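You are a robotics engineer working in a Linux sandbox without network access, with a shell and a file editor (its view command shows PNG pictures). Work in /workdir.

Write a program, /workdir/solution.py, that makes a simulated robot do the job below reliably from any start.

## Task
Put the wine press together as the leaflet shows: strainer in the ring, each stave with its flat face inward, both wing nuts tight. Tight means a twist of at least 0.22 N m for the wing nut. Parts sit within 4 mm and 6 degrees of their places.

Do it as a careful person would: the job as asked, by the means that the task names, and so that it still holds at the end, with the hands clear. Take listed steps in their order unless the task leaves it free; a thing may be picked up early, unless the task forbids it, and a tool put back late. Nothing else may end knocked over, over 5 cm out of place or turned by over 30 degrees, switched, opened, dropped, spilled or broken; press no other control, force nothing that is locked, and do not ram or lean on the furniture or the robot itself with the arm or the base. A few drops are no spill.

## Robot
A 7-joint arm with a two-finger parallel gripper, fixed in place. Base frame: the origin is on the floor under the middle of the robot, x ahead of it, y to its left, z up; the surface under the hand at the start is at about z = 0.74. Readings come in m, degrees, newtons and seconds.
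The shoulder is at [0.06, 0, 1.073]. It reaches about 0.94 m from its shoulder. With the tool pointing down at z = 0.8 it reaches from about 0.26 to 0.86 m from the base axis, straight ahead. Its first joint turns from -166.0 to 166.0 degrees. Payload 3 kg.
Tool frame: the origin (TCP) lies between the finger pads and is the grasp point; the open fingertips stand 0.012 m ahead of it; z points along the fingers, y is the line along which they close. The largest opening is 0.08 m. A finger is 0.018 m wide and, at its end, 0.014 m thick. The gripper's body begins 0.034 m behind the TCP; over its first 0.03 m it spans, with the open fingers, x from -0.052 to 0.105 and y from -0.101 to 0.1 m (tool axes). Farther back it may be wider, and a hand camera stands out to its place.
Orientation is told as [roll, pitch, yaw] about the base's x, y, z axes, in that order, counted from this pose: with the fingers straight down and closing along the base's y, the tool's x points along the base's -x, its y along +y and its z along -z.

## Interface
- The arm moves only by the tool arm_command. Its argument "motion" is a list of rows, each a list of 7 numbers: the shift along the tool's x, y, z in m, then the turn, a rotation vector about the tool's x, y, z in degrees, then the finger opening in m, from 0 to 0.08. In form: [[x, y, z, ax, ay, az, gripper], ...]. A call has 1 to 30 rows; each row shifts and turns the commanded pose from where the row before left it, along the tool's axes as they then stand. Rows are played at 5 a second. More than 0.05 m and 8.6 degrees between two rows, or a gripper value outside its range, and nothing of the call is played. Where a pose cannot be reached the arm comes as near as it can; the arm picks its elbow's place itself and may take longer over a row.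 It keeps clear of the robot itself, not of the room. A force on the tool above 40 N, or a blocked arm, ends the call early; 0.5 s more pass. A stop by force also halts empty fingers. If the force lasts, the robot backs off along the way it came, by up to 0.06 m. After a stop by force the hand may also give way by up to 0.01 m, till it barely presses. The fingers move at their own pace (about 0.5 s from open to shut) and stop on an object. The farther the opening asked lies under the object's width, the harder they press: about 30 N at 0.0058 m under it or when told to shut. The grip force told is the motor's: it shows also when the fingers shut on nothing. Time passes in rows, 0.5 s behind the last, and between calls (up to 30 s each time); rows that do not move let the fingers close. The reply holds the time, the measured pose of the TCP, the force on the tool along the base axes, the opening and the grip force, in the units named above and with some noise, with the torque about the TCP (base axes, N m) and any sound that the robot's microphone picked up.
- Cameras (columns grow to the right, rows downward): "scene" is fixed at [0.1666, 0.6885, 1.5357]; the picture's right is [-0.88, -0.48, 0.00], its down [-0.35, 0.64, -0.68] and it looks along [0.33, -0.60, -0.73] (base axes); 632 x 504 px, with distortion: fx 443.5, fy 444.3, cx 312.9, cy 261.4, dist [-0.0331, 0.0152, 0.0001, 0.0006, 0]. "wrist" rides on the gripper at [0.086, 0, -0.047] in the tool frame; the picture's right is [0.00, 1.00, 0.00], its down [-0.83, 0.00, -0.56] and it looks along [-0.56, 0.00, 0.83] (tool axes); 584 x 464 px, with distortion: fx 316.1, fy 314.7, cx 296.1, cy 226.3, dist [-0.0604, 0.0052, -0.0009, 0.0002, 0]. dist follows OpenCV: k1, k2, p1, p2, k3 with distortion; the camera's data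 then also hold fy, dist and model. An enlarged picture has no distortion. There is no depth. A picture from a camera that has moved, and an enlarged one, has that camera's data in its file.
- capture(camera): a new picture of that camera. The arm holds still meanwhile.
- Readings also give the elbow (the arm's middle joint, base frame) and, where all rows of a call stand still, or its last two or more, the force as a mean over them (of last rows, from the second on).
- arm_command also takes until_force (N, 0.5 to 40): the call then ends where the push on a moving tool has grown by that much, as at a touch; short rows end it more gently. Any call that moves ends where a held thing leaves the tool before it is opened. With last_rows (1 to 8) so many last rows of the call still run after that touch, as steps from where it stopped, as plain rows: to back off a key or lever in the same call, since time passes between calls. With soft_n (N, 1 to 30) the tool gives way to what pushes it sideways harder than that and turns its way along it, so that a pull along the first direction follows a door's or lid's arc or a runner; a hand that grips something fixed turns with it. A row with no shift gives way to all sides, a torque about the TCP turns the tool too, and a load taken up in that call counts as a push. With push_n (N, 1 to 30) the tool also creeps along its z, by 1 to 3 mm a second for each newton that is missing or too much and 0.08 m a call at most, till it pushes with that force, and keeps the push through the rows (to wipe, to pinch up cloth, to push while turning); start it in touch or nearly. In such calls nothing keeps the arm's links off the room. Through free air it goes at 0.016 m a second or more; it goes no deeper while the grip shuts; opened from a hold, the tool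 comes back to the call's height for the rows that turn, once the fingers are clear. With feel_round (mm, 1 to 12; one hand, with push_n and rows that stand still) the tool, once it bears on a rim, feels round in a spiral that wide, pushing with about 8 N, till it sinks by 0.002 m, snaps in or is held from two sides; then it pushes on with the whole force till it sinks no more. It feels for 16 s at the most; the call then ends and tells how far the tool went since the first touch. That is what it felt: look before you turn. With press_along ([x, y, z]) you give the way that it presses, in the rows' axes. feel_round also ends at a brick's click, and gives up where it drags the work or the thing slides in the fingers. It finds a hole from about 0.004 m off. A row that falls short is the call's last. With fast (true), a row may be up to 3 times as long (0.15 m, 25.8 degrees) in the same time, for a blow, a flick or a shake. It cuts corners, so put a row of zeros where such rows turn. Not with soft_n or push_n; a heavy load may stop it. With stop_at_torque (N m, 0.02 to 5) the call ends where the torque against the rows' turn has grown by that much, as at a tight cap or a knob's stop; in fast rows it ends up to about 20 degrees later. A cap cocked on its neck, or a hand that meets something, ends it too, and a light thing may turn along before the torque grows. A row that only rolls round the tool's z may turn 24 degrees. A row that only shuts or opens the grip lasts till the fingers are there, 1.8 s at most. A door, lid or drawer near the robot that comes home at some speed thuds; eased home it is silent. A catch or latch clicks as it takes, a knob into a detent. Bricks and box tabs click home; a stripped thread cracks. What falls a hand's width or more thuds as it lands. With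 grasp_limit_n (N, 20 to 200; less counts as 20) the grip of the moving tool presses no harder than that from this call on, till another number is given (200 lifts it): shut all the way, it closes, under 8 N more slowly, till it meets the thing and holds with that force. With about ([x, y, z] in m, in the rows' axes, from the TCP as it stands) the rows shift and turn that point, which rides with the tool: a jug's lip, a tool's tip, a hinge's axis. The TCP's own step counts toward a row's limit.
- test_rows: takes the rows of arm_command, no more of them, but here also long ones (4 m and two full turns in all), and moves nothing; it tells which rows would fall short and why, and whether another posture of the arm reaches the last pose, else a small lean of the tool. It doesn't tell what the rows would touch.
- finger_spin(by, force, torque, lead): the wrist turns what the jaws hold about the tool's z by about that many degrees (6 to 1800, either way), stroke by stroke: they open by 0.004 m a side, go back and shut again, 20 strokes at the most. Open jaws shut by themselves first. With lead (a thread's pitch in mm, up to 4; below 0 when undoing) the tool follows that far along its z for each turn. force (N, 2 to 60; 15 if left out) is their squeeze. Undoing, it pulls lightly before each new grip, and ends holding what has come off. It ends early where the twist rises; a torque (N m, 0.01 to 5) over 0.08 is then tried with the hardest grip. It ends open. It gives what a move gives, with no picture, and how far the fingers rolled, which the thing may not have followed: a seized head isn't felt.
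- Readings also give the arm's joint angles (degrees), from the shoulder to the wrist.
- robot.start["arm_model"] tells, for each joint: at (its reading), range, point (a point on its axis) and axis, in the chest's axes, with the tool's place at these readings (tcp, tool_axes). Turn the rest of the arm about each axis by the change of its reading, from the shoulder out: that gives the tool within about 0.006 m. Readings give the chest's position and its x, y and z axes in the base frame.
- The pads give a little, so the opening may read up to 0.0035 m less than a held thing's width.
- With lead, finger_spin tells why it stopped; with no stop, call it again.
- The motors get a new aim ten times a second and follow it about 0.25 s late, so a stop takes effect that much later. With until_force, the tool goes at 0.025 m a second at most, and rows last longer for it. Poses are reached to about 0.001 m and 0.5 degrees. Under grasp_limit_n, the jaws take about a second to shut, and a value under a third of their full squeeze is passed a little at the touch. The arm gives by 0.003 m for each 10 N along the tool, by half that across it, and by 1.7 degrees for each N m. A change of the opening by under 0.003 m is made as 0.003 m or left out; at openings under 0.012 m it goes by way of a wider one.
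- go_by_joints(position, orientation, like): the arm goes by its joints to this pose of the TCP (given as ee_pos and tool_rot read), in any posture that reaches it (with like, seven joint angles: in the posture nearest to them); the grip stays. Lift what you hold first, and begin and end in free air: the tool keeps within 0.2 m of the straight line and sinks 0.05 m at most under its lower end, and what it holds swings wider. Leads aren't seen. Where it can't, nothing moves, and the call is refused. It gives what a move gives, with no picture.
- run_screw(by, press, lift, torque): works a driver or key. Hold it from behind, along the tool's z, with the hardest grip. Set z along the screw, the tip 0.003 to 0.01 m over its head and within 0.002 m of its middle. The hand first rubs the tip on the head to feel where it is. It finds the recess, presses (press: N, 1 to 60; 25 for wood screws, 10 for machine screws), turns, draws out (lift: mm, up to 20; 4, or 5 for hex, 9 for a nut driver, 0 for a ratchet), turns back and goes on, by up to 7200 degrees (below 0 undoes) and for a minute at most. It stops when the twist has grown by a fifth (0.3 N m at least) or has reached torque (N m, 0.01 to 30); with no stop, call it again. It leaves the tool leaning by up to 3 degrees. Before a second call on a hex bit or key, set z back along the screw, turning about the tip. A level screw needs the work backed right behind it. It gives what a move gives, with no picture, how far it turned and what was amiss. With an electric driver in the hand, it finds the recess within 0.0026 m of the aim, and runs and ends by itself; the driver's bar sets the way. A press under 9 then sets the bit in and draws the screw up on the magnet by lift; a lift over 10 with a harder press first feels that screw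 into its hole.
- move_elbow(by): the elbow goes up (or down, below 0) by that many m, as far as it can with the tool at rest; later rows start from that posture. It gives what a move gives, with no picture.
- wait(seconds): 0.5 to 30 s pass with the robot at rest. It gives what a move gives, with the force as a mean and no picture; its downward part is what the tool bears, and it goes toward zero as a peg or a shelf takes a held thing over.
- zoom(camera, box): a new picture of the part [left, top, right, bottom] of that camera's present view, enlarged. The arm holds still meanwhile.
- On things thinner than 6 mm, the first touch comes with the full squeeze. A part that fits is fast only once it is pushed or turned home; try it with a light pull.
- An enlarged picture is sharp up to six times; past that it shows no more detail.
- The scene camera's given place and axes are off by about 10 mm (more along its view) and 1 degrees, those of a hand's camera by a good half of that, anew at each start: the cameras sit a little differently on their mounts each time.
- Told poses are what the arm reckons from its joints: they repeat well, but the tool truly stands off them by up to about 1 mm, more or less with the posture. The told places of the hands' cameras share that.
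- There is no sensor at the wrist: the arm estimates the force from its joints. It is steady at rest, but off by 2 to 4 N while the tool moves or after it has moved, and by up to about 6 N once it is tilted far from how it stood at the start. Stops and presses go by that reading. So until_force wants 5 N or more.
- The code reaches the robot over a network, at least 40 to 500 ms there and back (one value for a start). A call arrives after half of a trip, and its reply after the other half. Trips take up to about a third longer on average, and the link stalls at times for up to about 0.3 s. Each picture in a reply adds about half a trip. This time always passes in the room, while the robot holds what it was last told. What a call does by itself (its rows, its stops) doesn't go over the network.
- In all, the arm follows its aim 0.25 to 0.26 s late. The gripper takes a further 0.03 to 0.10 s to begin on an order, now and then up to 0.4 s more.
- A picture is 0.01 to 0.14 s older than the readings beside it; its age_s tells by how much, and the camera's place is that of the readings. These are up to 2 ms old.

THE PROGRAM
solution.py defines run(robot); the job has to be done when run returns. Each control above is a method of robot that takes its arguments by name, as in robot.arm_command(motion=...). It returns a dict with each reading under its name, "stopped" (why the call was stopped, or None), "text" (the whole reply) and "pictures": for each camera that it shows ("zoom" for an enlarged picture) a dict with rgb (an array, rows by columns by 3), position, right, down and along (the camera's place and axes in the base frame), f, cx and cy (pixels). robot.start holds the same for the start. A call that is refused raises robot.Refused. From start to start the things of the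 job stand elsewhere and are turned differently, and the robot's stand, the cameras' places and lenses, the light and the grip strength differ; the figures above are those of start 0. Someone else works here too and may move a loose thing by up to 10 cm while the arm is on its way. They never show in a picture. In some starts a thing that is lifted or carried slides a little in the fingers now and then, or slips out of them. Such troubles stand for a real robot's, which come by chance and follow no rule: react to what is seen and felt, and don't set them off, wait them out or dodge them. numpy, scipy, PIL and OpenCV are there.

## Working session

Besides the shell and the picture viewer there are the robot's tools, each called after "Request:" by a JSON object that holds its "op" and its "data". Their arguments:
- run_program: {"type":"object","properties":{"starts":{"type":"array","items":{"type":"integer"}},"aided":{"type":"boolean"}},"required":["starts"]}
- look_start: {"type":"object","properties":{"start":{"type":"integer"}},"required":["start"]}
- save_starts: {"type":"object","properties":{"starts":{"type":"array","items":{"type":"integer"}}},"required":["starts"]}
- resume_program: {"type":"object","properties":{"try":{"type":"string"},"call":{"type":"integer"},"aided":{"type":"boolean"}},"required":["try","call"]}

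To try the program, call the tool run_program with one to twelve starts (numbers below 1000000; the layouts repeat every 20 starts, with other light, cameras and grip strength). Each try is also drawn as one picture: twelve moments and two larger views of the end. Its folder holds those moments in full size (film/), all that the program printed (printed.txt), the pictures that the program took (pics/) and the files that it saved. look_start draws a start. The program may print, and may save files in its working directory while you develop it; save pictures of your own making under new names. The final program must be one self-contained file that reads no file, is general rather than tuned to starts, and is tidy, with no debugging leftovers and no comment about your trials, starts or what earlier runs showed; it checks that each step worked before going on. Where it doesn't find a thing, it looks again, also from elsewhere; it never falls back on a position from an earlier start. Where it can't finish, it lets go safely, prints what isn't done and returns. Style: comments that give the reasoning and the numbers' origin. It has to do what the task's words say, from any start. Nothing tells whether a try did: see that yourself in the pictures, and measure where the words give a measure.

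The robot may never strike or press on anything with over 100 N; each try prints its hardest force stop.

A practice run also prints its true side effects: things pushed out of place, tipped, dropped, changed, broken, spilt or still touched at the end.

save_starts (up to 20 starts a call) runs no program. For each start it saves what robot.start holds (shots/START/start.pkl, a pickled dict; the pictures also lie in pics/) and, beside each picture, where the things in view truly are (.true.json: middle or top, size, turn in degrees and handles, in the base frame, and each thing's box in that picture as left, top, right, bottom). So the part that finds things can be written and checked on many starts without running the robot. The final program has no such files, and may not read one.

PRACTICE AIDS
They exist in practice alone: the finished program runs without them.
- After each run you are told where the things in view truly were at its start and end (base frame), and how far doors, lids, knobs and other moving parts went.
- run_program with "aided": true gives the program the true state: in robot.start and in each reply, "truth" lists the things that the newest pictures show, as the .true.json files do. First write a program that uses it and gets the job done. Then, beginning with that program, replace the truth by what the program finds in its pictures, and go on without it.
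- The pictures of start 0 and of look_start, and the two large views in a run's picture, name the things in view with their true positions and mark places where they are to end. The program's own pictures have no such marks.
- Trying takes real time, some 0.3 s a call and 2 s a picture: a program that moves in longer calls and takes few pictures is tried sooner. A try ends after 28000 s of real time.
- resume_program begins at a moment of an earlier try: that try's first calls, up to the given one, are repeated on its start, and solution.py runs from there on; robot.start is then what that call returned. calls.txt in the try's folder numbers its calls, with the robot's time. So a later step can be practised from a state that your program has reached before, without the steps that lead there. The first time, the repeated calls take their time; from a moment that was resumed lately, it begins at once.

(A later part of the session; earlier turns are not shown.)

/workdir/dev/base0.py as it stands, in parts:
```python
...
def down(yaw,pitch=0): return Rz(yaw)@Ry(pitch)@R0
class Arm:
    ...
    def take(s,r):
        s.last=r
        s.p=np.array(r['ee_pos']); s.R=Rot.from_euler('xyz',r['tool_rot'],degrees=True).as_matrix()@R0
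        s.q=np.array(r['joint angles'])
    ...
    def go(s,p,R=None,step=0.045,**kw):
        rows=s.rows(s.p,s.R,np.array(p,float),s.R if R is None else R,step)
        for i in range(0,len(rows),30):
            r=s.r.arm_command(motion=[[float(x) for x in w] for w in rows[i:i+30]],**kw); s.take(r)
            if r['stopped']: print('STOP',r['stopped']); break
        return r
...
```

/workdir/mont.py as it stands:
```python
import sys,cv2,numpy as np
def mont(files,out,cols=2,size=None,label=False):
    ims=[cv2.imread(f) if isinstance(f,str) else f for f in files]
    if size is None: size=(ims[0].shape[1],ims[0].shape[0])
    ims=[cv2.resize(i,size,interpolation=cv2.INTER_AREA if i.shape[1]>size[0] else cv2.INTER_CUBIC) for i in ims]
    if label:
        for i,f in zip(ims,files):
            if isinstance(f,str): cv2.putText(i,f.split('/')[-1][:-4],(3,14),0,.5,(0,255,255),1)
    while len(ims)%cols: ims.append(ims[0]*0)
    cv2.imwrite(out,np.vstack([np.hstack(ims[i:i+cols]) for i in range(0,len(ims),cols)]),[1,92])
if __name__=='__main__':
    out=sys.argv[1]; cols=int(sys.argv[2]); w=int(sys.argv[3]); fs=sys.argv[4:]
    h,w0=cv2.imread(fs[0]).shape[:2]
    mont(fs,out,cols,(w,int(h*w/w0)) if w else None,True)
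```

View /workdir/v/a.jpg

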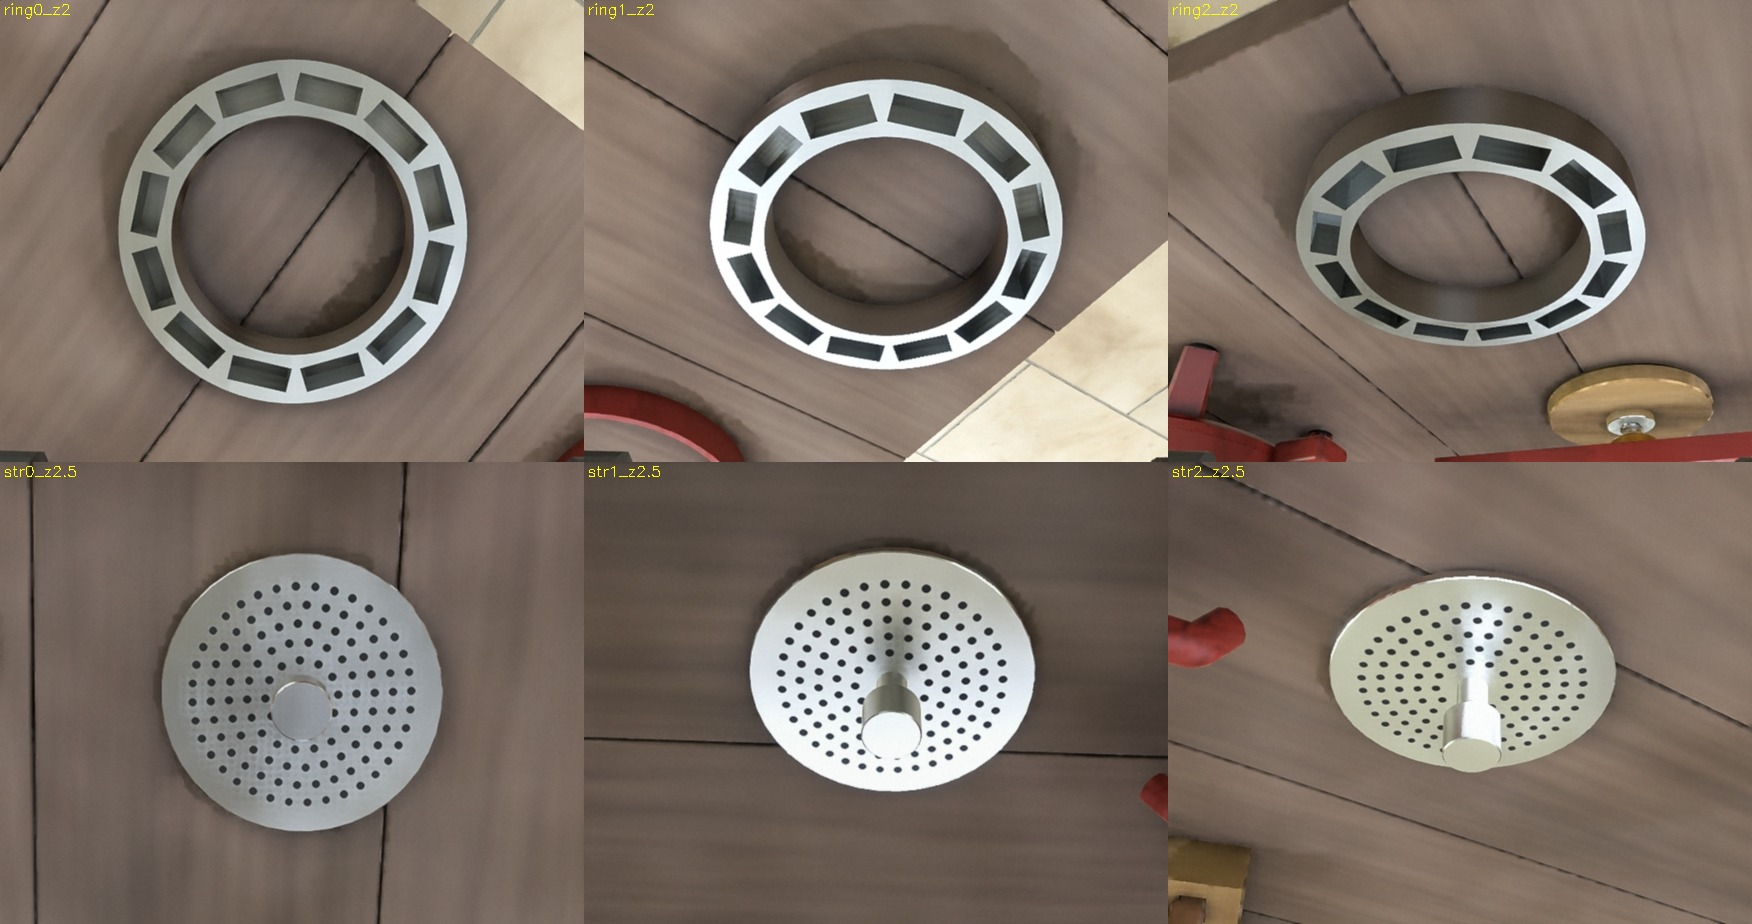

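```bash
cd /workdir; cat > dev/meas.py <<'E'
import cv2, numpy as np, pickle
from scipy.spatial.transform import Rotation as Rot
np.set_printoptions(precision=4,suppress=True,linewidth=200)
def Rz(a):
    c,s=np.cos(np.radians(a)),np.sin(np.radians(a)); return np.array([[c,-s,0],[s,c,0],[0,0,1.]])
class Shot:
    def __init__(s,pic):
        s.rgb=pic['rgb']; s.img=cv2.GaussianBlur(pic['rgb'].astype(np.float32),(0,0),.7)
        C=np.stack([pic['right'],pic['down'],pic['along']],1); U,_,V=np.linalg.svd(C); s.C=U@V
        s.c=np.array(pic['position']); s.f=np.array([pic['f'],pic.get('fy',pic['f'])]); s.pp=np.array([pic['cx'],pic['cy']]); s.dist=pic.get('dist')
        s.zoom='dist' not in pic
    def pose(s,m): return s.C@Rot.from_rotvec(m[3:6]).as_matrix(), s.c+s.C@m[:3]
    def project(s,P,m):
        C,c=s.pose(m); X=(np.asarray(P)-c)@C; x=X[...,:2]/X[...,2:]
        if s.dist is not None:
            k1,k2,p1,p2,k3=s.dist; r=(x**2).sum(-1,keepdims=True); u,v=x[...,:1],x[...,1:]
            x=x*(1+k1*r+k2*r*r)+np.concatenate([2*p1*u*v+p2*(r+2*u*u),p1*(r+2*v*v)+2*p2*u*v],-1)
        if len(m)>6: x=x*(1+m[6])*np.array([1,1+m[7]])
        return x*s.f+s.pp+(m[8:10]*s.zoom if len(m)>8 else 0)
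    def ray(s,uv,m):
        C,c=s.pose(m); x=(np.array(uv,float)-s.pp-(m[8:10]*s.zoom if len(m)>8 else 0))/s.f
        if len(m)>6: x=x/(1+m[6])/np.array([1,1+m[7]])
        d=C@np.r_[x,1]; return c,d/np.linalg.norm(d)
def tri(obs,m):
    A=np.zeros((3,3));b=np.zeros(3);L=[]
    for s,uv in obs:
        c,d=s.ray(uv,m);M=np.eye(3)-np.outer(d,d);A+=M;b+=M@c;L.append((M,c))
    P=np.linalg.solve(A,b); return P,max(np.linalg.norm(M@(P-c)) for M,c in L)
def circle(r,z,n=48,c=(0,0)):
    a=np.arange(n)*2*np.pi/n
    return np.c_[c[0]+r*np.cos(a),c[1]+r*np.sin(a),np.full(n,z)],np.c_[-np.sin(a),np.cos(a),0*a]
def line(a,b,n=4):
    a,b=np.array(a,float),np.array(b,float);t=(np.arange(n)+1)/(n+1)
    return a+np.outer(t,b-a),np.tile((b-a)/np.linalg.norm(b-a),(n,1))
def poly(pts,n=4): return cat([line(pts[i],pts[(i+1)%len(pts)],n) for i in range(len(pts))])
def cat(L): return np.vstack([l[0] for l in L]),np.vstack([l[1] for l in L])
def xf(e,R,t=0): return e[0]@R.T+t,e[1]@R.T
def sides(r,z0,z1,eye,n=6,c=(0,0)):
    d=eye[:2]-c;D=np.linalg.norm(d);a=np.arctan2(d[1],d[0]);b=np.arccos(min(1,r/D))
    return cat([line([c[0]+r*np.cos(a+k*b),c[1]+r*np.sin(a+k*b),z0],[c[0]+r*np.cos(a+k*b),c[1]+r*np.sin(a+k*b),z1],n) for k in(-1,1)])
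def search(s,uv,nr,rng):
    t=np.arange(-rng-1,rng+1.01,.5);tg=nr[:,::-1]*[1,-1]
    pr=0
    for k in(-1.5,0,1.5):
        q=(uv[:,None]+t[None,:,None]*nr[:,None]+k*tg[:,None]).astype(np.float32)
        pr=pr+cv2.remap(s.img,q[...,0],q[...,1],cv2.INTER_LINEAR,borderMode=cv2.BORDER_REPLICATE)/3
    g=np.linalg.norm(pr[:,2:]-pr[:,:-2],axis=2);t=t[1:-1]
    pk=(g[:,1:-1]>=g[:,:-2])&(g[:,1:-1]>=g[:,2:])
    i=np.argmax(g[:,1:-1]*pk*np.exp(-.5*(t[1:-1]/rng)**2),1)+1;k=np.arange(len(uv))
    a,b,c=g[k,i-1],g[k,i],g[k,i+1]
    return t[i]+.25*np.clip((a-c)/(a-2*b+c-1e-6),-1,1),b*pk[k,i-1]
def fit(shots,model,x,free,m,mfree=(),rngs=(12,8,5,3,2,2),thr=5):
    x=dict(x);m=np.array(m,float)
    def unpack(v):
        y=dict(x);y.update(zip(free,v));mm=m.copy();mm[list(mfree)]=v[len(free):];return y,mm
    v=np.r_[[x[k] for k in free],m[list(mfree)]]
    for rng in rngs:
        y,mm=unpack(v);obs=[]
        for s in shots:
            P,T=model(y,s.pose(mm)[1]);uv=s.project(P,mm);tg=s.project(P+T*1e-4,mm)-uv;tg/=np.linalg.norm(tg,axis=1,keepdims=True)
            nr=tg[:,::-1]*[1,-1];d,g=search(s,uv,nr,rng);h,w=s.img.shape[:2]
            ok=(g>thr)&(uv[:,0]>3)&(uv[:,1]>3)&(uv[:,0]<w-4)&(uv[:,1]<h-4)
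            obs.append((uv+d[:,None]*nr,nr,ok))
        def res(v):
            y,mm=unpack(v)
            return np.concatenate([((s.project(model(y,s.pose(mm)[1])[0],mm)-q)*nr).sum(1)[ok] for s,(q,nr,ok) in zip(shots,obs)])
        r=res(v);J=np.stack([(res(v+1e-6*e)-r)/1e-6 for e in np.eye(len(v))],1);dv=0*v
        for it in range(8):
            w=1/(1+((r+J@dv)/(rng/4 if it else 1e3))**2);H=(J.T*w)@J;dv=-np.linalg.solve(H+1e-9*np.diag(np.diag(H))+1e-9*np.eye(len(v)),(J.T*w)@r)
        v=v+dv
    r=res(v);print('n',len(r),'med',np.median(abs(r)).round(3),'in',np.mean(abs(r)<1).round(2))
    return unpack(v)
def draw(s,model,x,m,k=1):
    im=cv2.resize(s.rgb[:,:,::-1],None,fx=k,fy=k,interpolation=cv2.INTER_CUBIC)
    for u in s.project(model(x,s.pose(m)[1])[0],m): cv2.circle(im,tuple(((u+.5)*k*16-8).astype(int)),16,(0,255,0),-1,cv2.LINE_AA,4)
    return im
def show(x): print({k:round(float(v),5) for k,v in x.items()})
def ring(x,eye):
    sl=poly([[x['a'],-x['w'],0],[x['b'],-x['w'],0],[x['b'],x['w'],0],[x['a'],x['w'],0]],3)
    return xf(cat([circle(x['ro'],0),circle(x['ri'],0)]+[xf(sl,Rz(30*i)) for i in range(12)]),Rz(x['yaw']),[x['x'],x['y'],x['z']])
E
cat > dev/m1.py <<'E'
from meas import *
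import sys; sys.path.insert(0,'..')
from mont import mont
S=pickle.load(open('../runs/004_start11/shots.pkl','rb'))
A=np.vstack([np.hstack([R,np.eye(3)]) for n,p,R,w in S]);b=np.concatenate([w['position']-p for n,p,R,w in S])
v=np.linalg.lstsq(A,b,rcond=None)[0];print(v,np.std(A@v-b))
Z={n:Shot(w) for n,p,R,w in S}
sh=[Z[f'ring{i}_z2'] for i in range(3)]
x=dict(x=.084,y=.487,z=.76,yaw=-53,ro=.068,ri=.047,a=.0515,b=.063,w=.0128)
m=np.zeros(10)
best=None
x,m=fit(sh,ring,x,['x','y'],m,range(6),rngs=(20,20,15,12,8))
mont([draw(s,ring,x,m) for s in sh],'../v/a.jpg',3)
show(x);print(m)
x,m=fit(sh,ring,x,list(x),m,range(6));show(x);print(m)
E
cd dev; python3 m1.py
```

```text
[ 0.0859  0.     -0.0475 -0.0009 -0.0006  0.0001] 0.00030048553732350515
n 720 med 0.944 in 0.53
{'x': 0.08378, 'y': 0.48622, 'z': 0.76, 'yaw': -53.0, 'ro': 0.068, 'ri': 0.047, 'a': 0.0515, 'b': 0.063, 'w': 0.0128}
[-0.0014 -0.0015  0.0006  0.0047 -0.0001 -0.0137  0.      0.      0.      0.    ]
n 720 med 0.07 in 1.0
{'x': 0.08389, 'y': 0.48621, 'z': 0.76075, 'yaw': -53.31183, 'ro': 0.07125, 'ri': 0.04956, 'a': 0.05425, 'b': 0.06508, 'w': 0.01274}
[-0.0005 -0.0012 -0.0114  0.0061 -0.0034 -0.0092  0.      0.      0.      0.    ]
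```

View /workdir/v/a.jpg

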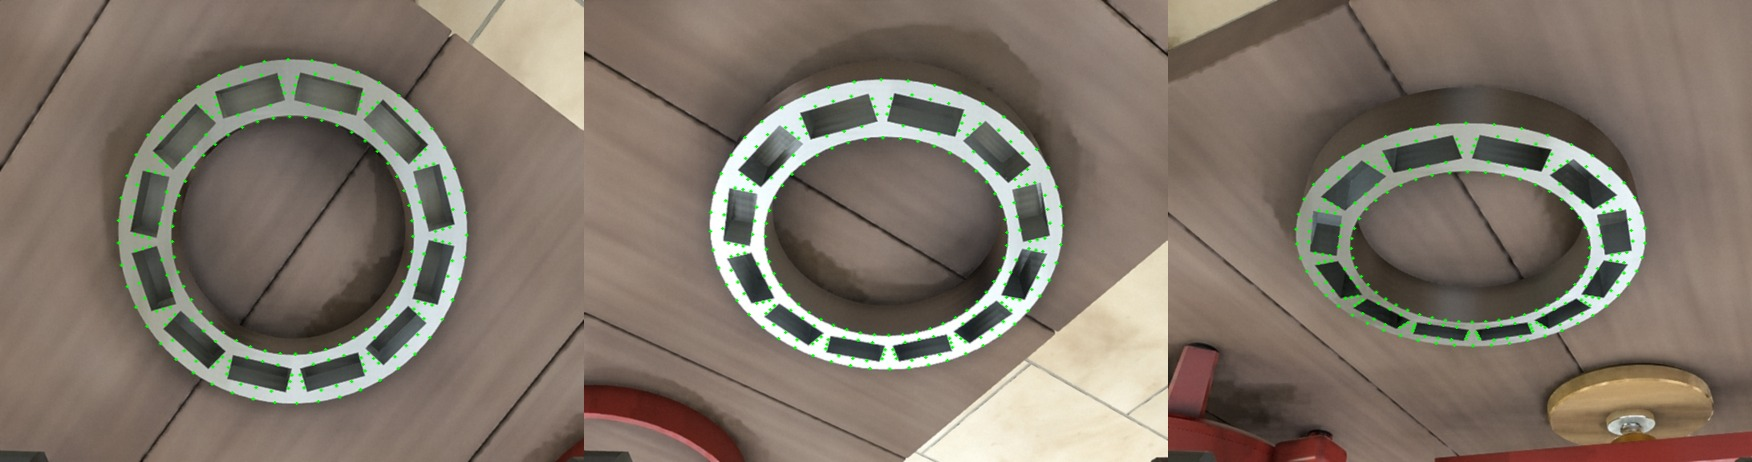

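```bash
cd /workdir/dev; cat > m2.py <<'E'
from meas import *
import sys; sys.path.insert(0,'..')
from mont import mont
S=pickle.load(open('../runs/004_start11/shots.pkl','rb'))
Z={n:Shot(w) for n,p,R,w in S}
sh=[Z[f'ring{i}_z2'] for i in range(3)]
x=dict(x=.084,y=.487,z=.76,yaw=-53.3,ro=.068,ri=.0473,a=.0518,b=.0621,w=.01216)
m=np.zeros(10)
x,m=fit(sh,ring,x,['x','y'],m,range(6),rngs=(20,20,15,12,8))
x,m=fit(sh,ring,x,[k for k in x if k!='ro'],m,range(6));show(x);print(m)
P=[Z[f'pan{i}_z1.5'] for i in range(3)];B=[Z[f'beam{i}_z1.5'] for i in range(3)]
print('stud1',tri([(P[0],(510,282)),(P[1],(880-584,0))][:1]+[(P[2],(1585-1168,331))],m))
print('stud2',tri([(P[0],(95,226)),(P[1],(941-584,217))],m))
print('hole',tri([(B[0],(181,646-462)),(B[1],(943-584,573-462)),(B[2],(1336-1168,688-462))],m))
print('hole',tri([(B[0],(379,805-462)),(B[1],(779-584,751-462)),(B[2],(1568-1168,740-462))],m))
print('hub',tri([(B[0],(275,756-462)),(B[1],(841-584,739-462)),(B[2],(1457-1168,802-462))],m))
N=[Z[f'nut{i}_z5'] for i in range(3)]
print('nut',tri([(N[1],(622-584,1178-924)),(N[1+1],(1712-1168,1238-924))],m))
print('nuttip',tri([(N[1],(745-584,1073-924)),(N[0],(188,1300-924))],m))
print('nuts',[ (lambda c,d:c+d*(.75-c[2])/d[2])(*P[2].ray(u,m)) for u in [(1228-1168,298),(1230-1168,323)]])
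for k in ['pan0_z1.5']:
  pass
def hoop(x,eye): return xf(cat([circle(x['ro'],0),circle(x['ri'],0)]),np.eye(3),[x['x'],x['y'],x['z']])
H=[Z[f'hoop{i}_z2'] for i in range(3)]
h,_=fit(H,hoop,dict(x=-.059,y=.661,z=.758,ro=.0685,ri=.0635),['x','y','z','ro','ri'],m,rngs=(4,3,2,2));show(h)
p,_=fit(P,hoop,dict(x=.325,y=.381,z=.79,ro=.08,ri=.075),['x','y','z','ro','ri'],m,rngs=(15,10,6,4,3,2,2));show(p)
mont([draw(s,hoop,h,m) for s in H]+[draw(s,hoop,p,m) for s in P],'../v/a.jpg',3)
E
python3 m2.py
```

```text
n 720 med 0.123 in 0.98
n 720 med 0.1 in 1.0
{'x': 0.08378, 'y': 0.48622, 'z': 0.76022, 'yaw': -53.28703, 'ro': 0.068, 'ri': 0.0473, 'a': 0.05179, 'b': 0.06212, 'w': 0.01216}
[-0.0006 -0.0011  0.0006  0.0061 -0.0034 -0.0096  0.      0.      0.      0.    ]
stud1 (array([0.2561, 0.4586, 0.9351]), np.float64(8.955919058535181e-06))
stud2 (array([0.3949, 0.3047, 0.9357]), np.float64(0.00024286400758457164))
hole (array([0.2622, 0.5495, 0.7859]), np.float64(0.0007905861299448088))
hole (array([0.1438, 0.7203, 0.7863]), np.float64(0.0002279919206274615))
hub (array([0.2035, 0.6348, 0.8662]), np.float64(0.00041895919766383484))
nut (array([0.458 , 0.0843, 0.7434]), np.float64(0.0007906974160033141))
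nuttip (array([0.4424, 0.0613, 0.7487]), np.float64(0.001359795971960416))
nuts [array([0.4585, 0.0809, 0.75  ]), array([0.5122, 0.0497, 0.75  ])]
n 279 med 0.393 in 0.77
{'x': -0.05963, 'y': 0.66059, 'z': 0.75815, 'ro': 0.06833, 'ri': 0.06297}
n 278 med 0.181 in 1.0
{'x': 0.32557, 'y': 0.38133, 'z': 0.79827, 'ro': 0.08164, 'ri': 0.08164}
```

```bash
cd /workdir; cat dev/base0.py - > solution.py <<'E'
def run(robot):
    a=Arm(robot); t0=time.time()
    shots=[]
    m=np.array([-0.0006,-0.0011,0.0006,0.0061,-0.0034,-0.0096])
    def zoom(name,P,z):
        R=a.R@a.Rm@Rot.from_rotvec(m[3:]).as_matrix(); c=a.p+a.R@(a.tm+a.Rm@m[:3])
        X=(np.array(P)-c)@R; x=X[:2]/X[2]; x=x*(1-.06*(x@x)); u=x*316+[296,226]
        w,h=292/z,232/z; u=np.clip(u,[w,h],[584-w,464-h])
        r=robot.zoom(camera='wrist',box=[int(u[0]-w),int(u[1]-h),int(u[0]+w),int(u[1]+h)])
        shots.append((name,a.p,a.R,r['pictures']['zoom']))
        cv2.imwrite(f'{name}.png',r['pictures']['zoom']['rgb'][:,:,::-1])
    def view(c,dy,pt,d,hi=1.1):
        az=np.degrees(np.arctan2(c[1],c[0]))
        a.go([a.p[0],a.p[1],hi])
        a.go(a.p,down(np.degrees(np.arctan2(a.p[1],a.p[0]))+20))
        R=down(az+dy,pt); p=np.array(c)-R@a.Rm[:,2]*d-R@a.tm
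        a.go([p[0],p[1],hi],R); a.go(p,R); a.take(robot.wait(seconds=.5))
        print((a.p-p).round(4),p.round(3),a.q)
    N1,N2=[.458,.078,.75],[.512,.05,.75]
    for i,(dy,pt,d) in enumerate([(0,34,.2),(90,0,.2),(-70,-10,.24),(170,0,.2),(30,-22,.22)]):
        view([.485,.065,.75],dy,pt,d,1.0); zoom(f'nutA{i}',N1,4.5); zoom(f'nutB{i}',N2,4.5)
    for i,(dy,pt,d) in enumerate([(-40,-25,.2),(-10,-10,.2),(38,34,.2)]):
        view([.523,.258,.81],dy,pt,d); zoom(f'stv{i}',[.523,.258,.80],2); zoom(f'stvT{i}',[.523,.258,.845],5)
    PC=[.3255,.3815,.79]
    for i,(dy,pt,d) in enumerate([(-8,34,.32),(-8,-10,.28),(150,0,.3),(-90,10,.32)]):
        view(PC,dy,pt,d); zoom(f'pan{i}',PC,2); zoom(f'studA{i}',[.256,.4586,.92],6); zoom(f'studB{i}',[.395,.3047,.92],6)
    BC=[.203,.635,.80]
    for i,(dy,pt,d) in enumerate([(-37,34,.26),(-20,-25,.24),(60,-10,.27)]):
        view(BC,dy,pt,d); zoom(f'beam{i}',BC,1.5);zoom(f'beamC{i}',BC,2.4)
    view([.084,.487,.75],0,-25,.22); zoom('ring0',[.084,.487,.75],2)
    view([-.059,.661,.75],0,-25,.22); zoom('hoop0',[-.059,.661,.75],2)
    a.go([.35,.5,1.1],down(40,-10))
    r=robot.capture(camera='wrist'); cv2.imwrite('leaf.png',r['pictures']['wrist']['rgb'][:,:,::-1])
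    r=robot.zoom(camera='scene',box=[370,148,422,196]); cv2.imwrite('leafz.png',r['pictures']['zoom']['rgb'][:,:,::-1])
    for g in (.08,.04,.02,0):
        a.g=g; a.go(a.p); a.take(robot.wait(seconds=.5)); r=robot.capture(camera='wrist'); cv2.imwrite(f'fing{g}.png',r['pictures']['wrist']['rgb'][:,:,::-1])
        shots.append((f'fing{g}',a.p,a.R,r['pictures']['wrist'])); print(a.last['gripper_width'],a.last['finger_force'])
    a.go([.36,0.0,1.1],down(0));a.g=.08;a.go([.5,.05,1.1]); a.go([.55,0.25,1.1],down(60));a.take(robot.wait(seconds=.5))
    sc=robot.capture(camera='scene')['pictures']['scene'];cv2.imwrite('hand.png',sc['rgb'][:,:,::-1])
    pickle.dump(shots,open('shots.pkl','wb'))
E
```

```text
(no output)
```

Request:
{"op": "run_program", "data": {"starts": [11], "aided": true}}

```text
start 11: the program ran to its end; ended at 177 s after 141 calls; force stops 0; side effects: none; picture: runs/005_start11/film.png
truly, at the start (base frame, m): press pan middle [0.335, 0.39, 0.838], turned 132.0 degrees; stave ring middle [0.084, 0.487, 0.75], turned -53.0 degrees; round strainer middle [0.472, 0.5, 0.756], turned -40.0 degrees; oak stave middle [0.523, 0.258, 0.798], turned -119.0 degrees; oak stave middle [0.572, 0.231, 0.798], turned -119.0 degrees; oak stave middle [0.621, 0.204, 0.798], turned -119.0 degrees; oak stave middle [0.67, 0.177, 0.798], turned -119.0 degrees; oak stave middle [0.548, 0.303, 0.798], turned -119.0 degrees; oak stave middle [0.597, 0.276, 0.798], turned -119.0 degrees; oak stave middle [0.646, 0.249, 0.798], turned -119.0 degrees; oak stave middle [0.695, 0.223, 0.798], turned -119.0 degrees; oak stave middle [0.573, 0.349, 0.798], turned -119.0 degrees; oak stave middle [0.622, 0.322, 0.798], turned -119.0 degrees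; oak stave middle [0.671, 0.295, 0.798], turned -119.0 degrees; oak stave middle [0.72, 0.268, 0.798], turned -119.0 degrees; basket hoop middle [-0.059, 0.661, 0.749], turned -144.0 degrees
truly, at the end (base frame, m): press pan middle [0.335, 0.39, 0.838], turned 132.0 degrees; stave ring middle [0.084, 0.487, 0.75], turned -53.0 degrees; round strainer middle [0.472, 0.5, 0.756], turned -40.0 degrees; oak stave middle [0.523, 0.258, 0.798], turned -119.0 degrees; oak stave middle [0.572, 0.231, 0.798], turned -119.0 degrees; oak stave middle [0.621, 0.204, 0.798], turned -119.0 degrees; oak stave middle [0.67, 0.177, 0.798], turned -119.0 degrees; oak stave middle [0.548, 0.303, 0.798], turned -119.0 degrees; oak stave middle [0.597, 0.276, 0.798], turned -119.0 degrees; oak stave middle [0.646, 0.249, 0.798], turned -119.0 degrees; oak stave middle [0.695, 0.223, 0.798], turned -119.0 degrees; oak stave middle [0.573, 0.349, 0.798], turned -119.0 degrees; oak stave middle [0.622, 0.322, 0.798], turned -119.0 degrees; oak stave middle [0.671, 0.295, 0.798], turned -119.0 degrees; oak stave middle [0.72, 0.268, 0.798], turned -119.0 degrees; basket hoop middle [-0.059, 0.661, 0.749], turned -144.0 degrees
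[-0.0008 -0.0003  0.0001] [0.528 0.072 0.862] [ 12.8  24.9  -4.5 115.5   2.2  73.9  -0.9]
[-0.0002 -0.0005  0.0003] [0.488 0.039 0.867] [ 17.5   3.2 -12.  151.1   0.8  25.8 -92.8]
[ 0.0006  0.0001 -0.0003] [0.452 0.131 0.89 ] [ -4.9  -3.1  24.9 154.2 -18.4  28.3  98.2]
[-0.0001 -0.      0.0003] [0.511 0.063 0.867] [  29.7    6.9  -21.   146.2    5.6   27.3 -173.4]
[-0.0002 -0.0006  0.0003] [0.417 0.014 0.86 ] [ 73.2 -16.9 -75.3 172.3  21.1  -4.9 -62.5]
[ 0.0001  0.0002 -0.0001] [0.452 0.276 0.905] [-32.3   7.3  67.4 145.5 -63.   28.2 103.6]
[0.0002 0.0002 0.    ] [0.479 0.246 0.921] [  6.    0.9  24.4 146.2  -7.1  23.5  20.2]
[-0.0004  0.0001 -0.0011] [0.541 0.298 0.922] [ 18.6  33.2  22.2  94.9 -25.1  87.5 -14.9]
[-0.0002 -0.      0.0006] [0.357 0.411 1.022] [ 24.4  19.   30.5 101.7  -1.   94.8  15.4]
[-0.0007 -0.0005  0.0007] [0.249 0.315 0.958] [ 27.  -30.6  39.  164.8  27.8  33.7  -0.5]
[ 0.0001  0.0003 -0.0005] [0.403 0.408 0.99 ] [  42.2    3.4    7.8  127.2   -0.6   49.6 -148.7]
[ 0.0003 -0.0006  0.0003] [0.285 0.418 1.019] [ 36.2 -10.3  22.2 137.8  17.7  51.6  87.3]
[ 0.0002 -0.0004 -0.0006] [0.238 0.661 0.972] [ 61.3  56.   15.9  47.6   7.7 104.8  38.8]
[ 0.0008 -0.0012  0.0002] [0.137 0.551 0.916] [ 51.2  12.1  28.5 135.3 -57.8  19.6  78.3]
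[ 0.0004 -0.0006  0.    ] [0.266 0.564 0.961] [ 46.3  15.5  22.7 118.2   4.   43.2 -66.8]
[-0.0004 -0.0007  0.0004] [0.068 0.398 0.855] [ 49.2  11.   53.3 164.6  48.8 -22.9 -30.2]
[ 0.0004 -0.0005  0.0008] [-0.052  0.571  0.855] [ 75.7  24.8  18.1 128.8 -67.5   6.3  61.7]
0.0799 0.1
0.04 0.0
0.02 0.1
0.0 21.1
```

```bash
cd /workdir; D=runs/005_start11; python3 mont.py v/a.jpg 3 0 $D/nutA[0134].png $D/nutB[04].png $D/stv[01].png $D/stvT0.png;  python3 mont.py v/b.jpg 3 0 $D/pan[01].png $D/studA1.png $D/beam[01].png $D/beamC1.png $D/leafz.png $D/fing0.02.png $D/ring0.png
```

```text
(no output)
```

View /workdir/v/a.jpg

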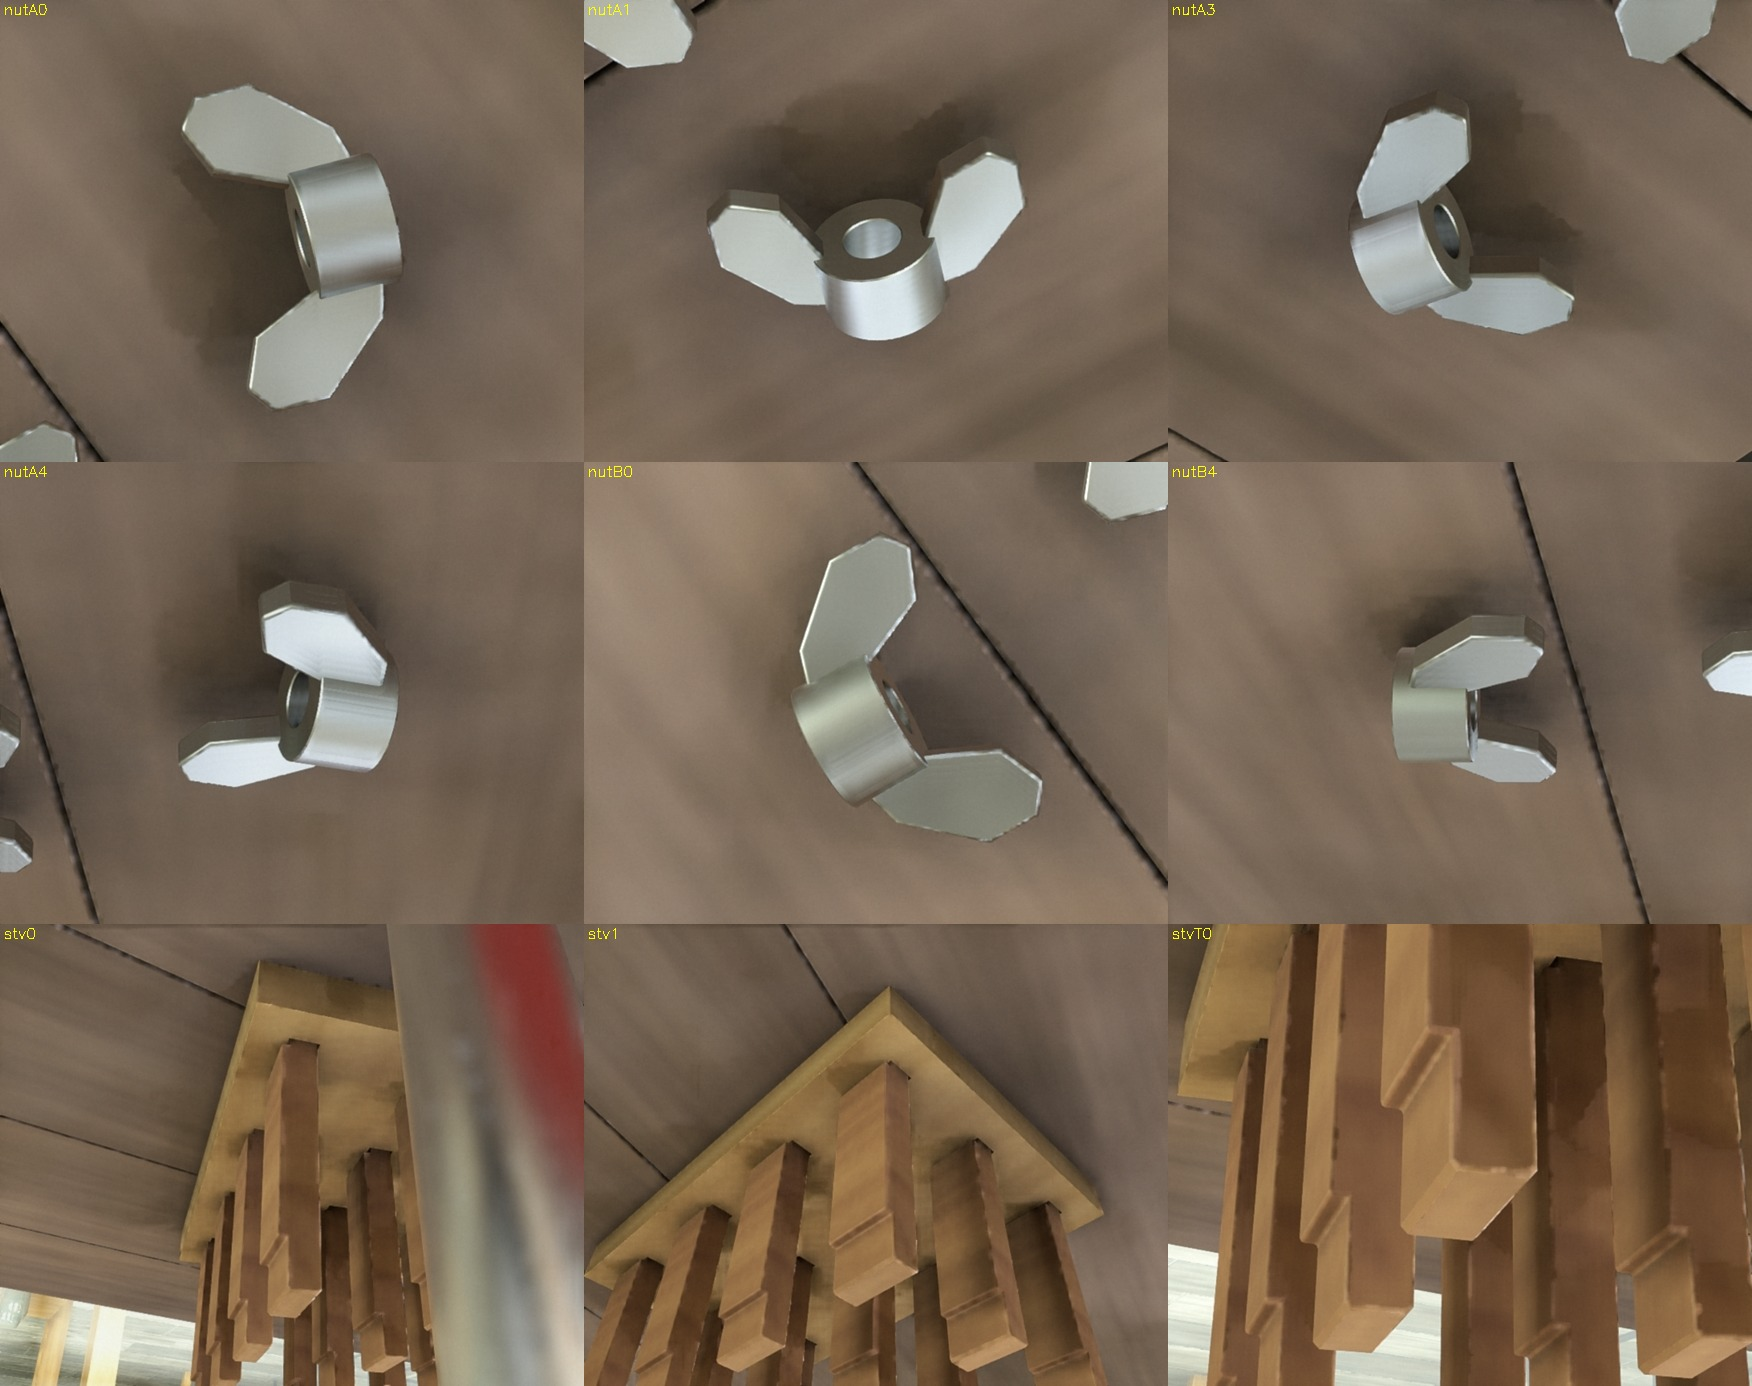

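View /workdir/v/b.jpg

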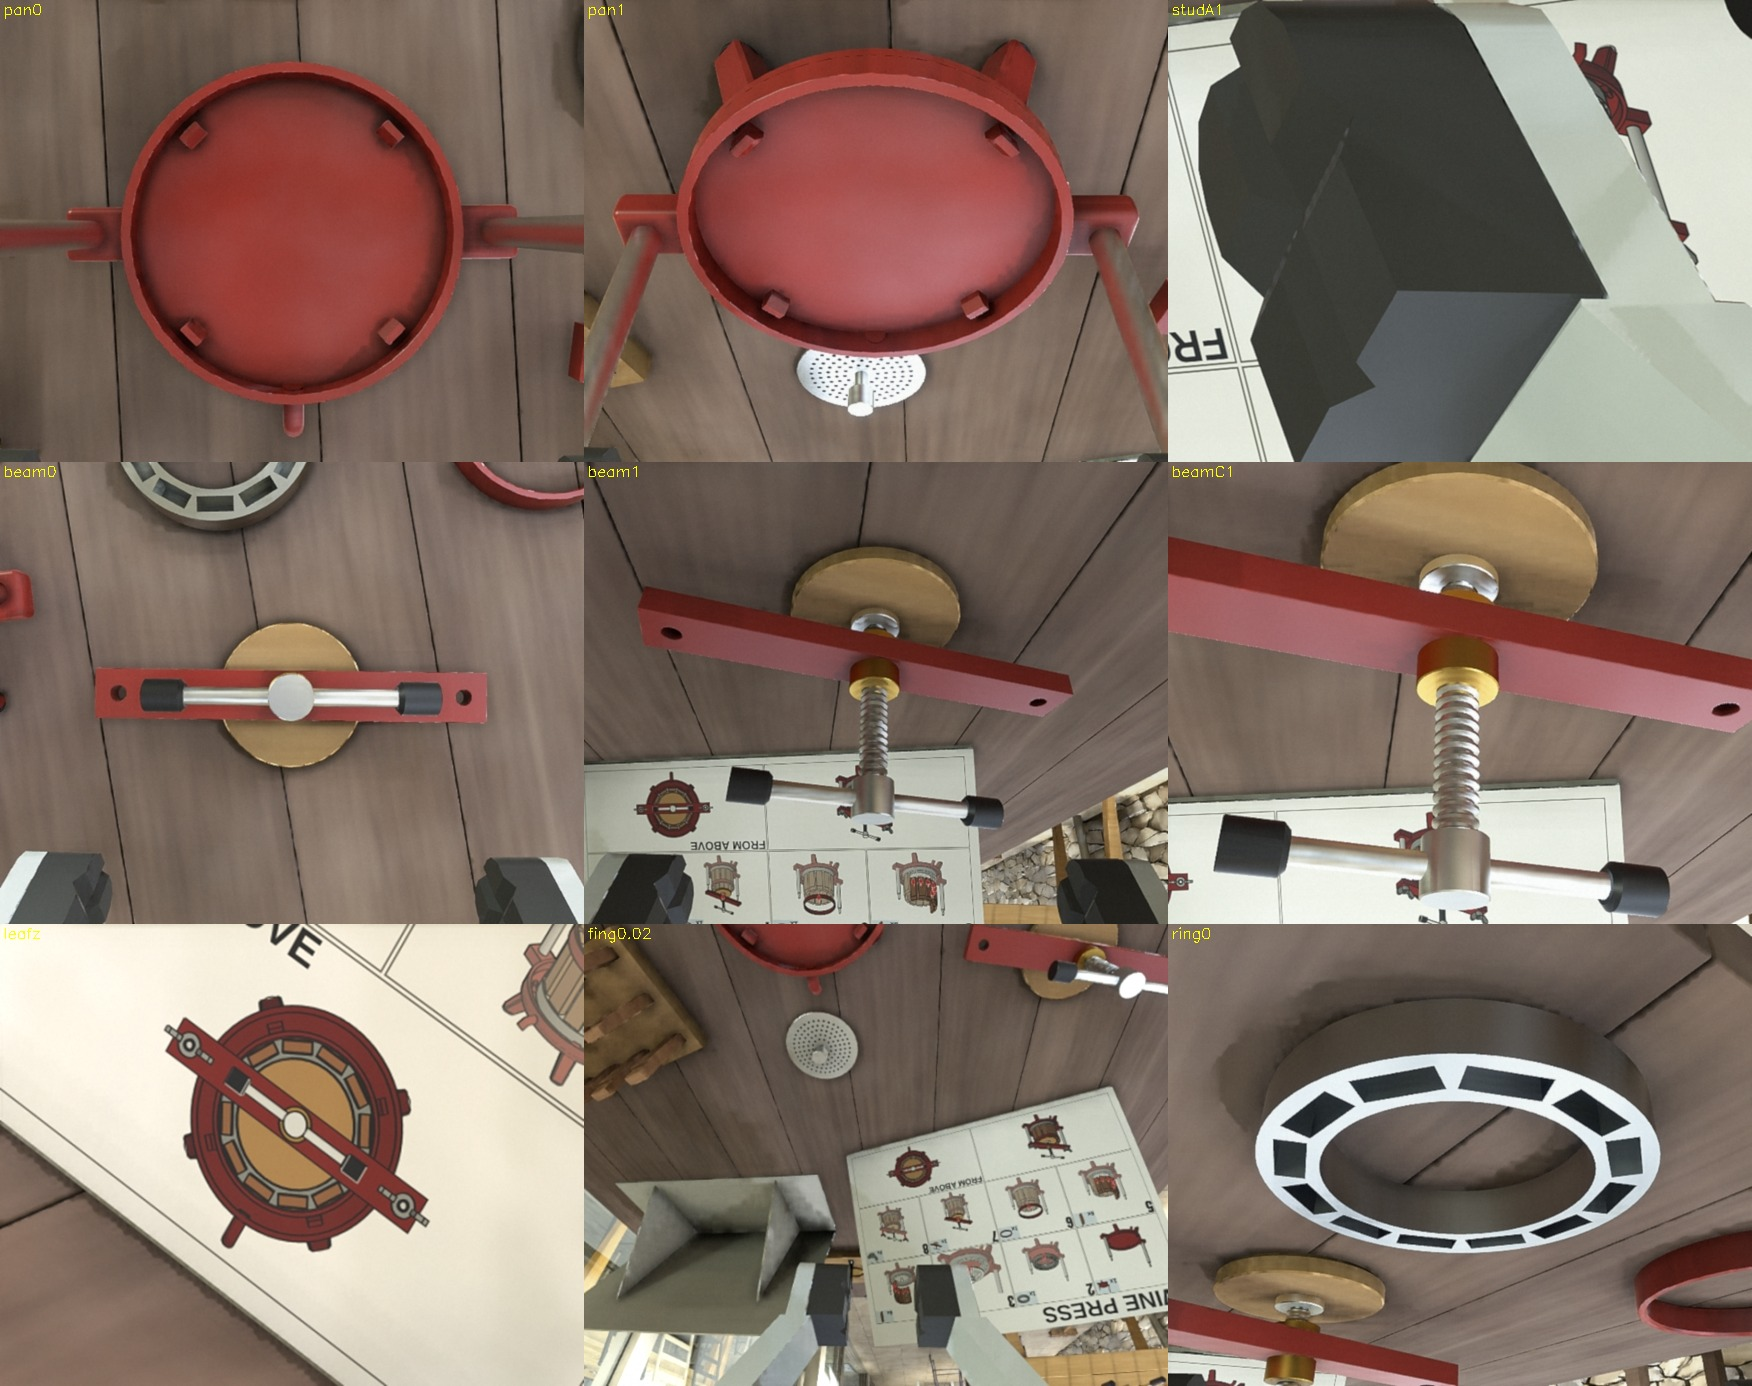

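```bash
cd /workdir/dev; cat > m3.py <<'E'
from meas import *
import sys; sys.path.insert(0,'..')
from mont import mont
S=pickle.load(open('../runs/005_start11/shots.pkl','rb'))
Z={n:Shot(w) for n,p,R,w in S}
m=np.array([-0.0006,-0.0011,0.0006,0.0061,-0.0034,-0.0096])
A0=[(383,317),(330,397),(277,408),(249,389),(257,338),(335,128),(250,86),(197,98),(183,130),(213,172)]
A1=[(795,303),(720,265),(707,235),(728,206),(778,210),(975,270),(1024,205),(1017,168),(988,152),(950,170)]
P=np.array([tri([(Z['nutA0'],a),(Z['nutA1'],(b[0]-584,b[1]))],m)[0] for a,b in zip(A0,A1)])
ex=(P[:5]-P[5:]).mean(0);ex/=np.linalg.norm(ex);mid=(P[:5]+P[5:])/2;ez=mid[3]-mid[0];ez/=np.linalg.norm(ez)
print(ex,ez,mid[0]);print(np.c_[np.linalg.norm(P[:5]-P[5:],axis=1)/2,(mid-mid[0])@ez]*1000)
W=np.c_[np.linalg.norm(P[:5]-P[5:],axis=1)/2,(mid-mid[0])@ez+.003]
ey=np.cross(ez,ex);sg=np.sign(ey[2]);ex*=sg;ey*=sg
o=mid[0]-ez*.003-ey*.0025
R=np.stack([ex,ey,ez],1);rv=Rot.from_matrix(R).as_rotvec()
x=dict(x=o[0],y=o[1],z=o[2],a=rv[0],b=rv[1],c=rv[2],rh=.01,hh=.013,t=.0025,rb=.004,z0=.001,z6=.013)
for i in range(5): x[f'u{i}'],x[f'v{i}']=W[i]
def nut(x,eye):
    R=Rot.from_rotvec([x['a'],x['b'],x['c']]).as_matrix();o=np.array([x['x'],x['y'],x['z']]);e=(eye-o)@R
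    L=[]
    for s in(-1,1):
        pts=[[s*.01,x['t'],x['z0']]]+[[s*x[f'u{i}'],x['t'],x[f'v{i}']] for i in range(5)]+[[s*.009,x['t'],x['z6']]]
        L+=[line(pts[i],pts[i+1],4) for i in range(6)]
    c=circle(x['rh'],x['hh'],32);k=c[0][:,1]>.004;L.append((c[0][k],c[1][k]))
    c=circle(x['rh'],0,32);k=c[0][:,1]>.004;L.append((c[0][k],c[1][k]))
    return xf(cat(L),R,o)
sh=[Z[f'nutA{i}'] for i in range(5)]
x,_=fit(sh,nut,x,['x','y','z','a','b','c','hh','rh','t'],m,rngs=(12,8,5))
x,_=fit(sh,nut,x,[k for k in x if k!='rb'],m,rngs=(5,4,3,2,2));show(x);print(Rot.from_rotvec([x['a'],x['b'],x['c']]).as_matrix())
ims=[draw(s,nut,x,m) for s in sh[:3]]
# stave
def T(*o): 
    P,e=tri([(Z[n],u) for n,u in o],m);return P,round(e*1000,2)
def stave(x,eye):
    R=Rz(x['yaw']);o=np.array([x['x'],x['y'],x['z']]);e=(eye-o)@R;w,t,T,s,L=x['w'],x['t'],x['T'],x['s'],.085
    E=[poly([[-t,-w,0],[t,-w,0],[t,w,0],[-t,w,0]],5)]
    for k in(-1,1): E+=[line([T,k*w,-s],[T,k*w,-L],8),line([t,k*w,0],[t,k*w,-s],3)]
    E+=[line([-t,np.sign(e[1])*w,0],[-t,np.sign(e[1])*w,-L],8),line([T,-w,-s],[T,w,-s],6)]
    return xf(cat(E),R,o)
sh=[Z[k] for k in['stv0','stv1','stv2','stvT0','stvT1','stvT2']]
s=dict(x=.5225,y=.259,z=.851,yaw=-119,w=.0118,t=.0047,T=.008,s=.016)
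s,_=fit(sh,stave,s,['x','y','z','yaw'],m,rngs=(15,12,8,5));s,_=fit(sh,stave,s,list(s),m,rngs=(8,5,3,3,2));show(s)
ims+=[draw(q,stave,s,m) for q in sh[3:]]
mont(ims,'../v/a.jpg',3)
print('rack corner',T(('stv0',(244,1000-924)),('stv1',(889-584,1012-924))),T(('stv0',(259,962-924)),('stv1',(889-584,987-924))))
E
python3 m3.py; cd ..; D=runs/005_start11; python3 mont.py v/b.jpg 4 400 $D/stud[AB][023].png $D/pan[23].png
```

```text
[0.923  0.3846 0.0147] [ 0.3887 -0.9214  0.0013] [0.4541 0.0868 0.7515]
[[13.7969  0.    ]
 [22.7811 10.081 ]
 [22.616  17.8936]
 [18.9597 20.8417]
 [12.5336 17.9626]]
n 341 med 1.393 in 0.43
n 322 med 0.484 in 0.74
{'x': 0.4526, 'y': 0.09001, 'z': 0.74978, 'a': 1.54833, 'b': 0.31048, 'c': 0.31232, 'rh': 0.00942, 'hh': 0.01197, 't': 0.00214, 'rb': 0.004, 'z0': 0.00277, 'z6': 0.0151, 'u0': 0.01392, 'v0': 0.00395, 'u1': 0.02289, 'v1': 0.01423, 'u2': 0.02267, 'v2': 0.02157, 'u3': 0.01904, 'v3': 0.02491, 'u4': 0.01201, 'v4': 0.02189}
[[ 0.9222 -0.0011  0.3866]
 [ 0.3866 -0.0003 -0.9222]
 [ 0.0011  1.      0.0002]]
n 280 med 0.851 in 0.55
n 240 med 0.453 in 0.77
{'x': 0.52289, 'y': 0.25807, 'z': 0.85055, 'yaw': -118.70303, 'w': 0.01186, 't': 0.00502, 'T': 0.00784, 's': 0.01458}
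rack corner (array([0.4868, 0.2513, 0.7647]), np.float64(1.41)) (array([0.4909, 0.2532, 0.7412]), np.float64(0.03))
```

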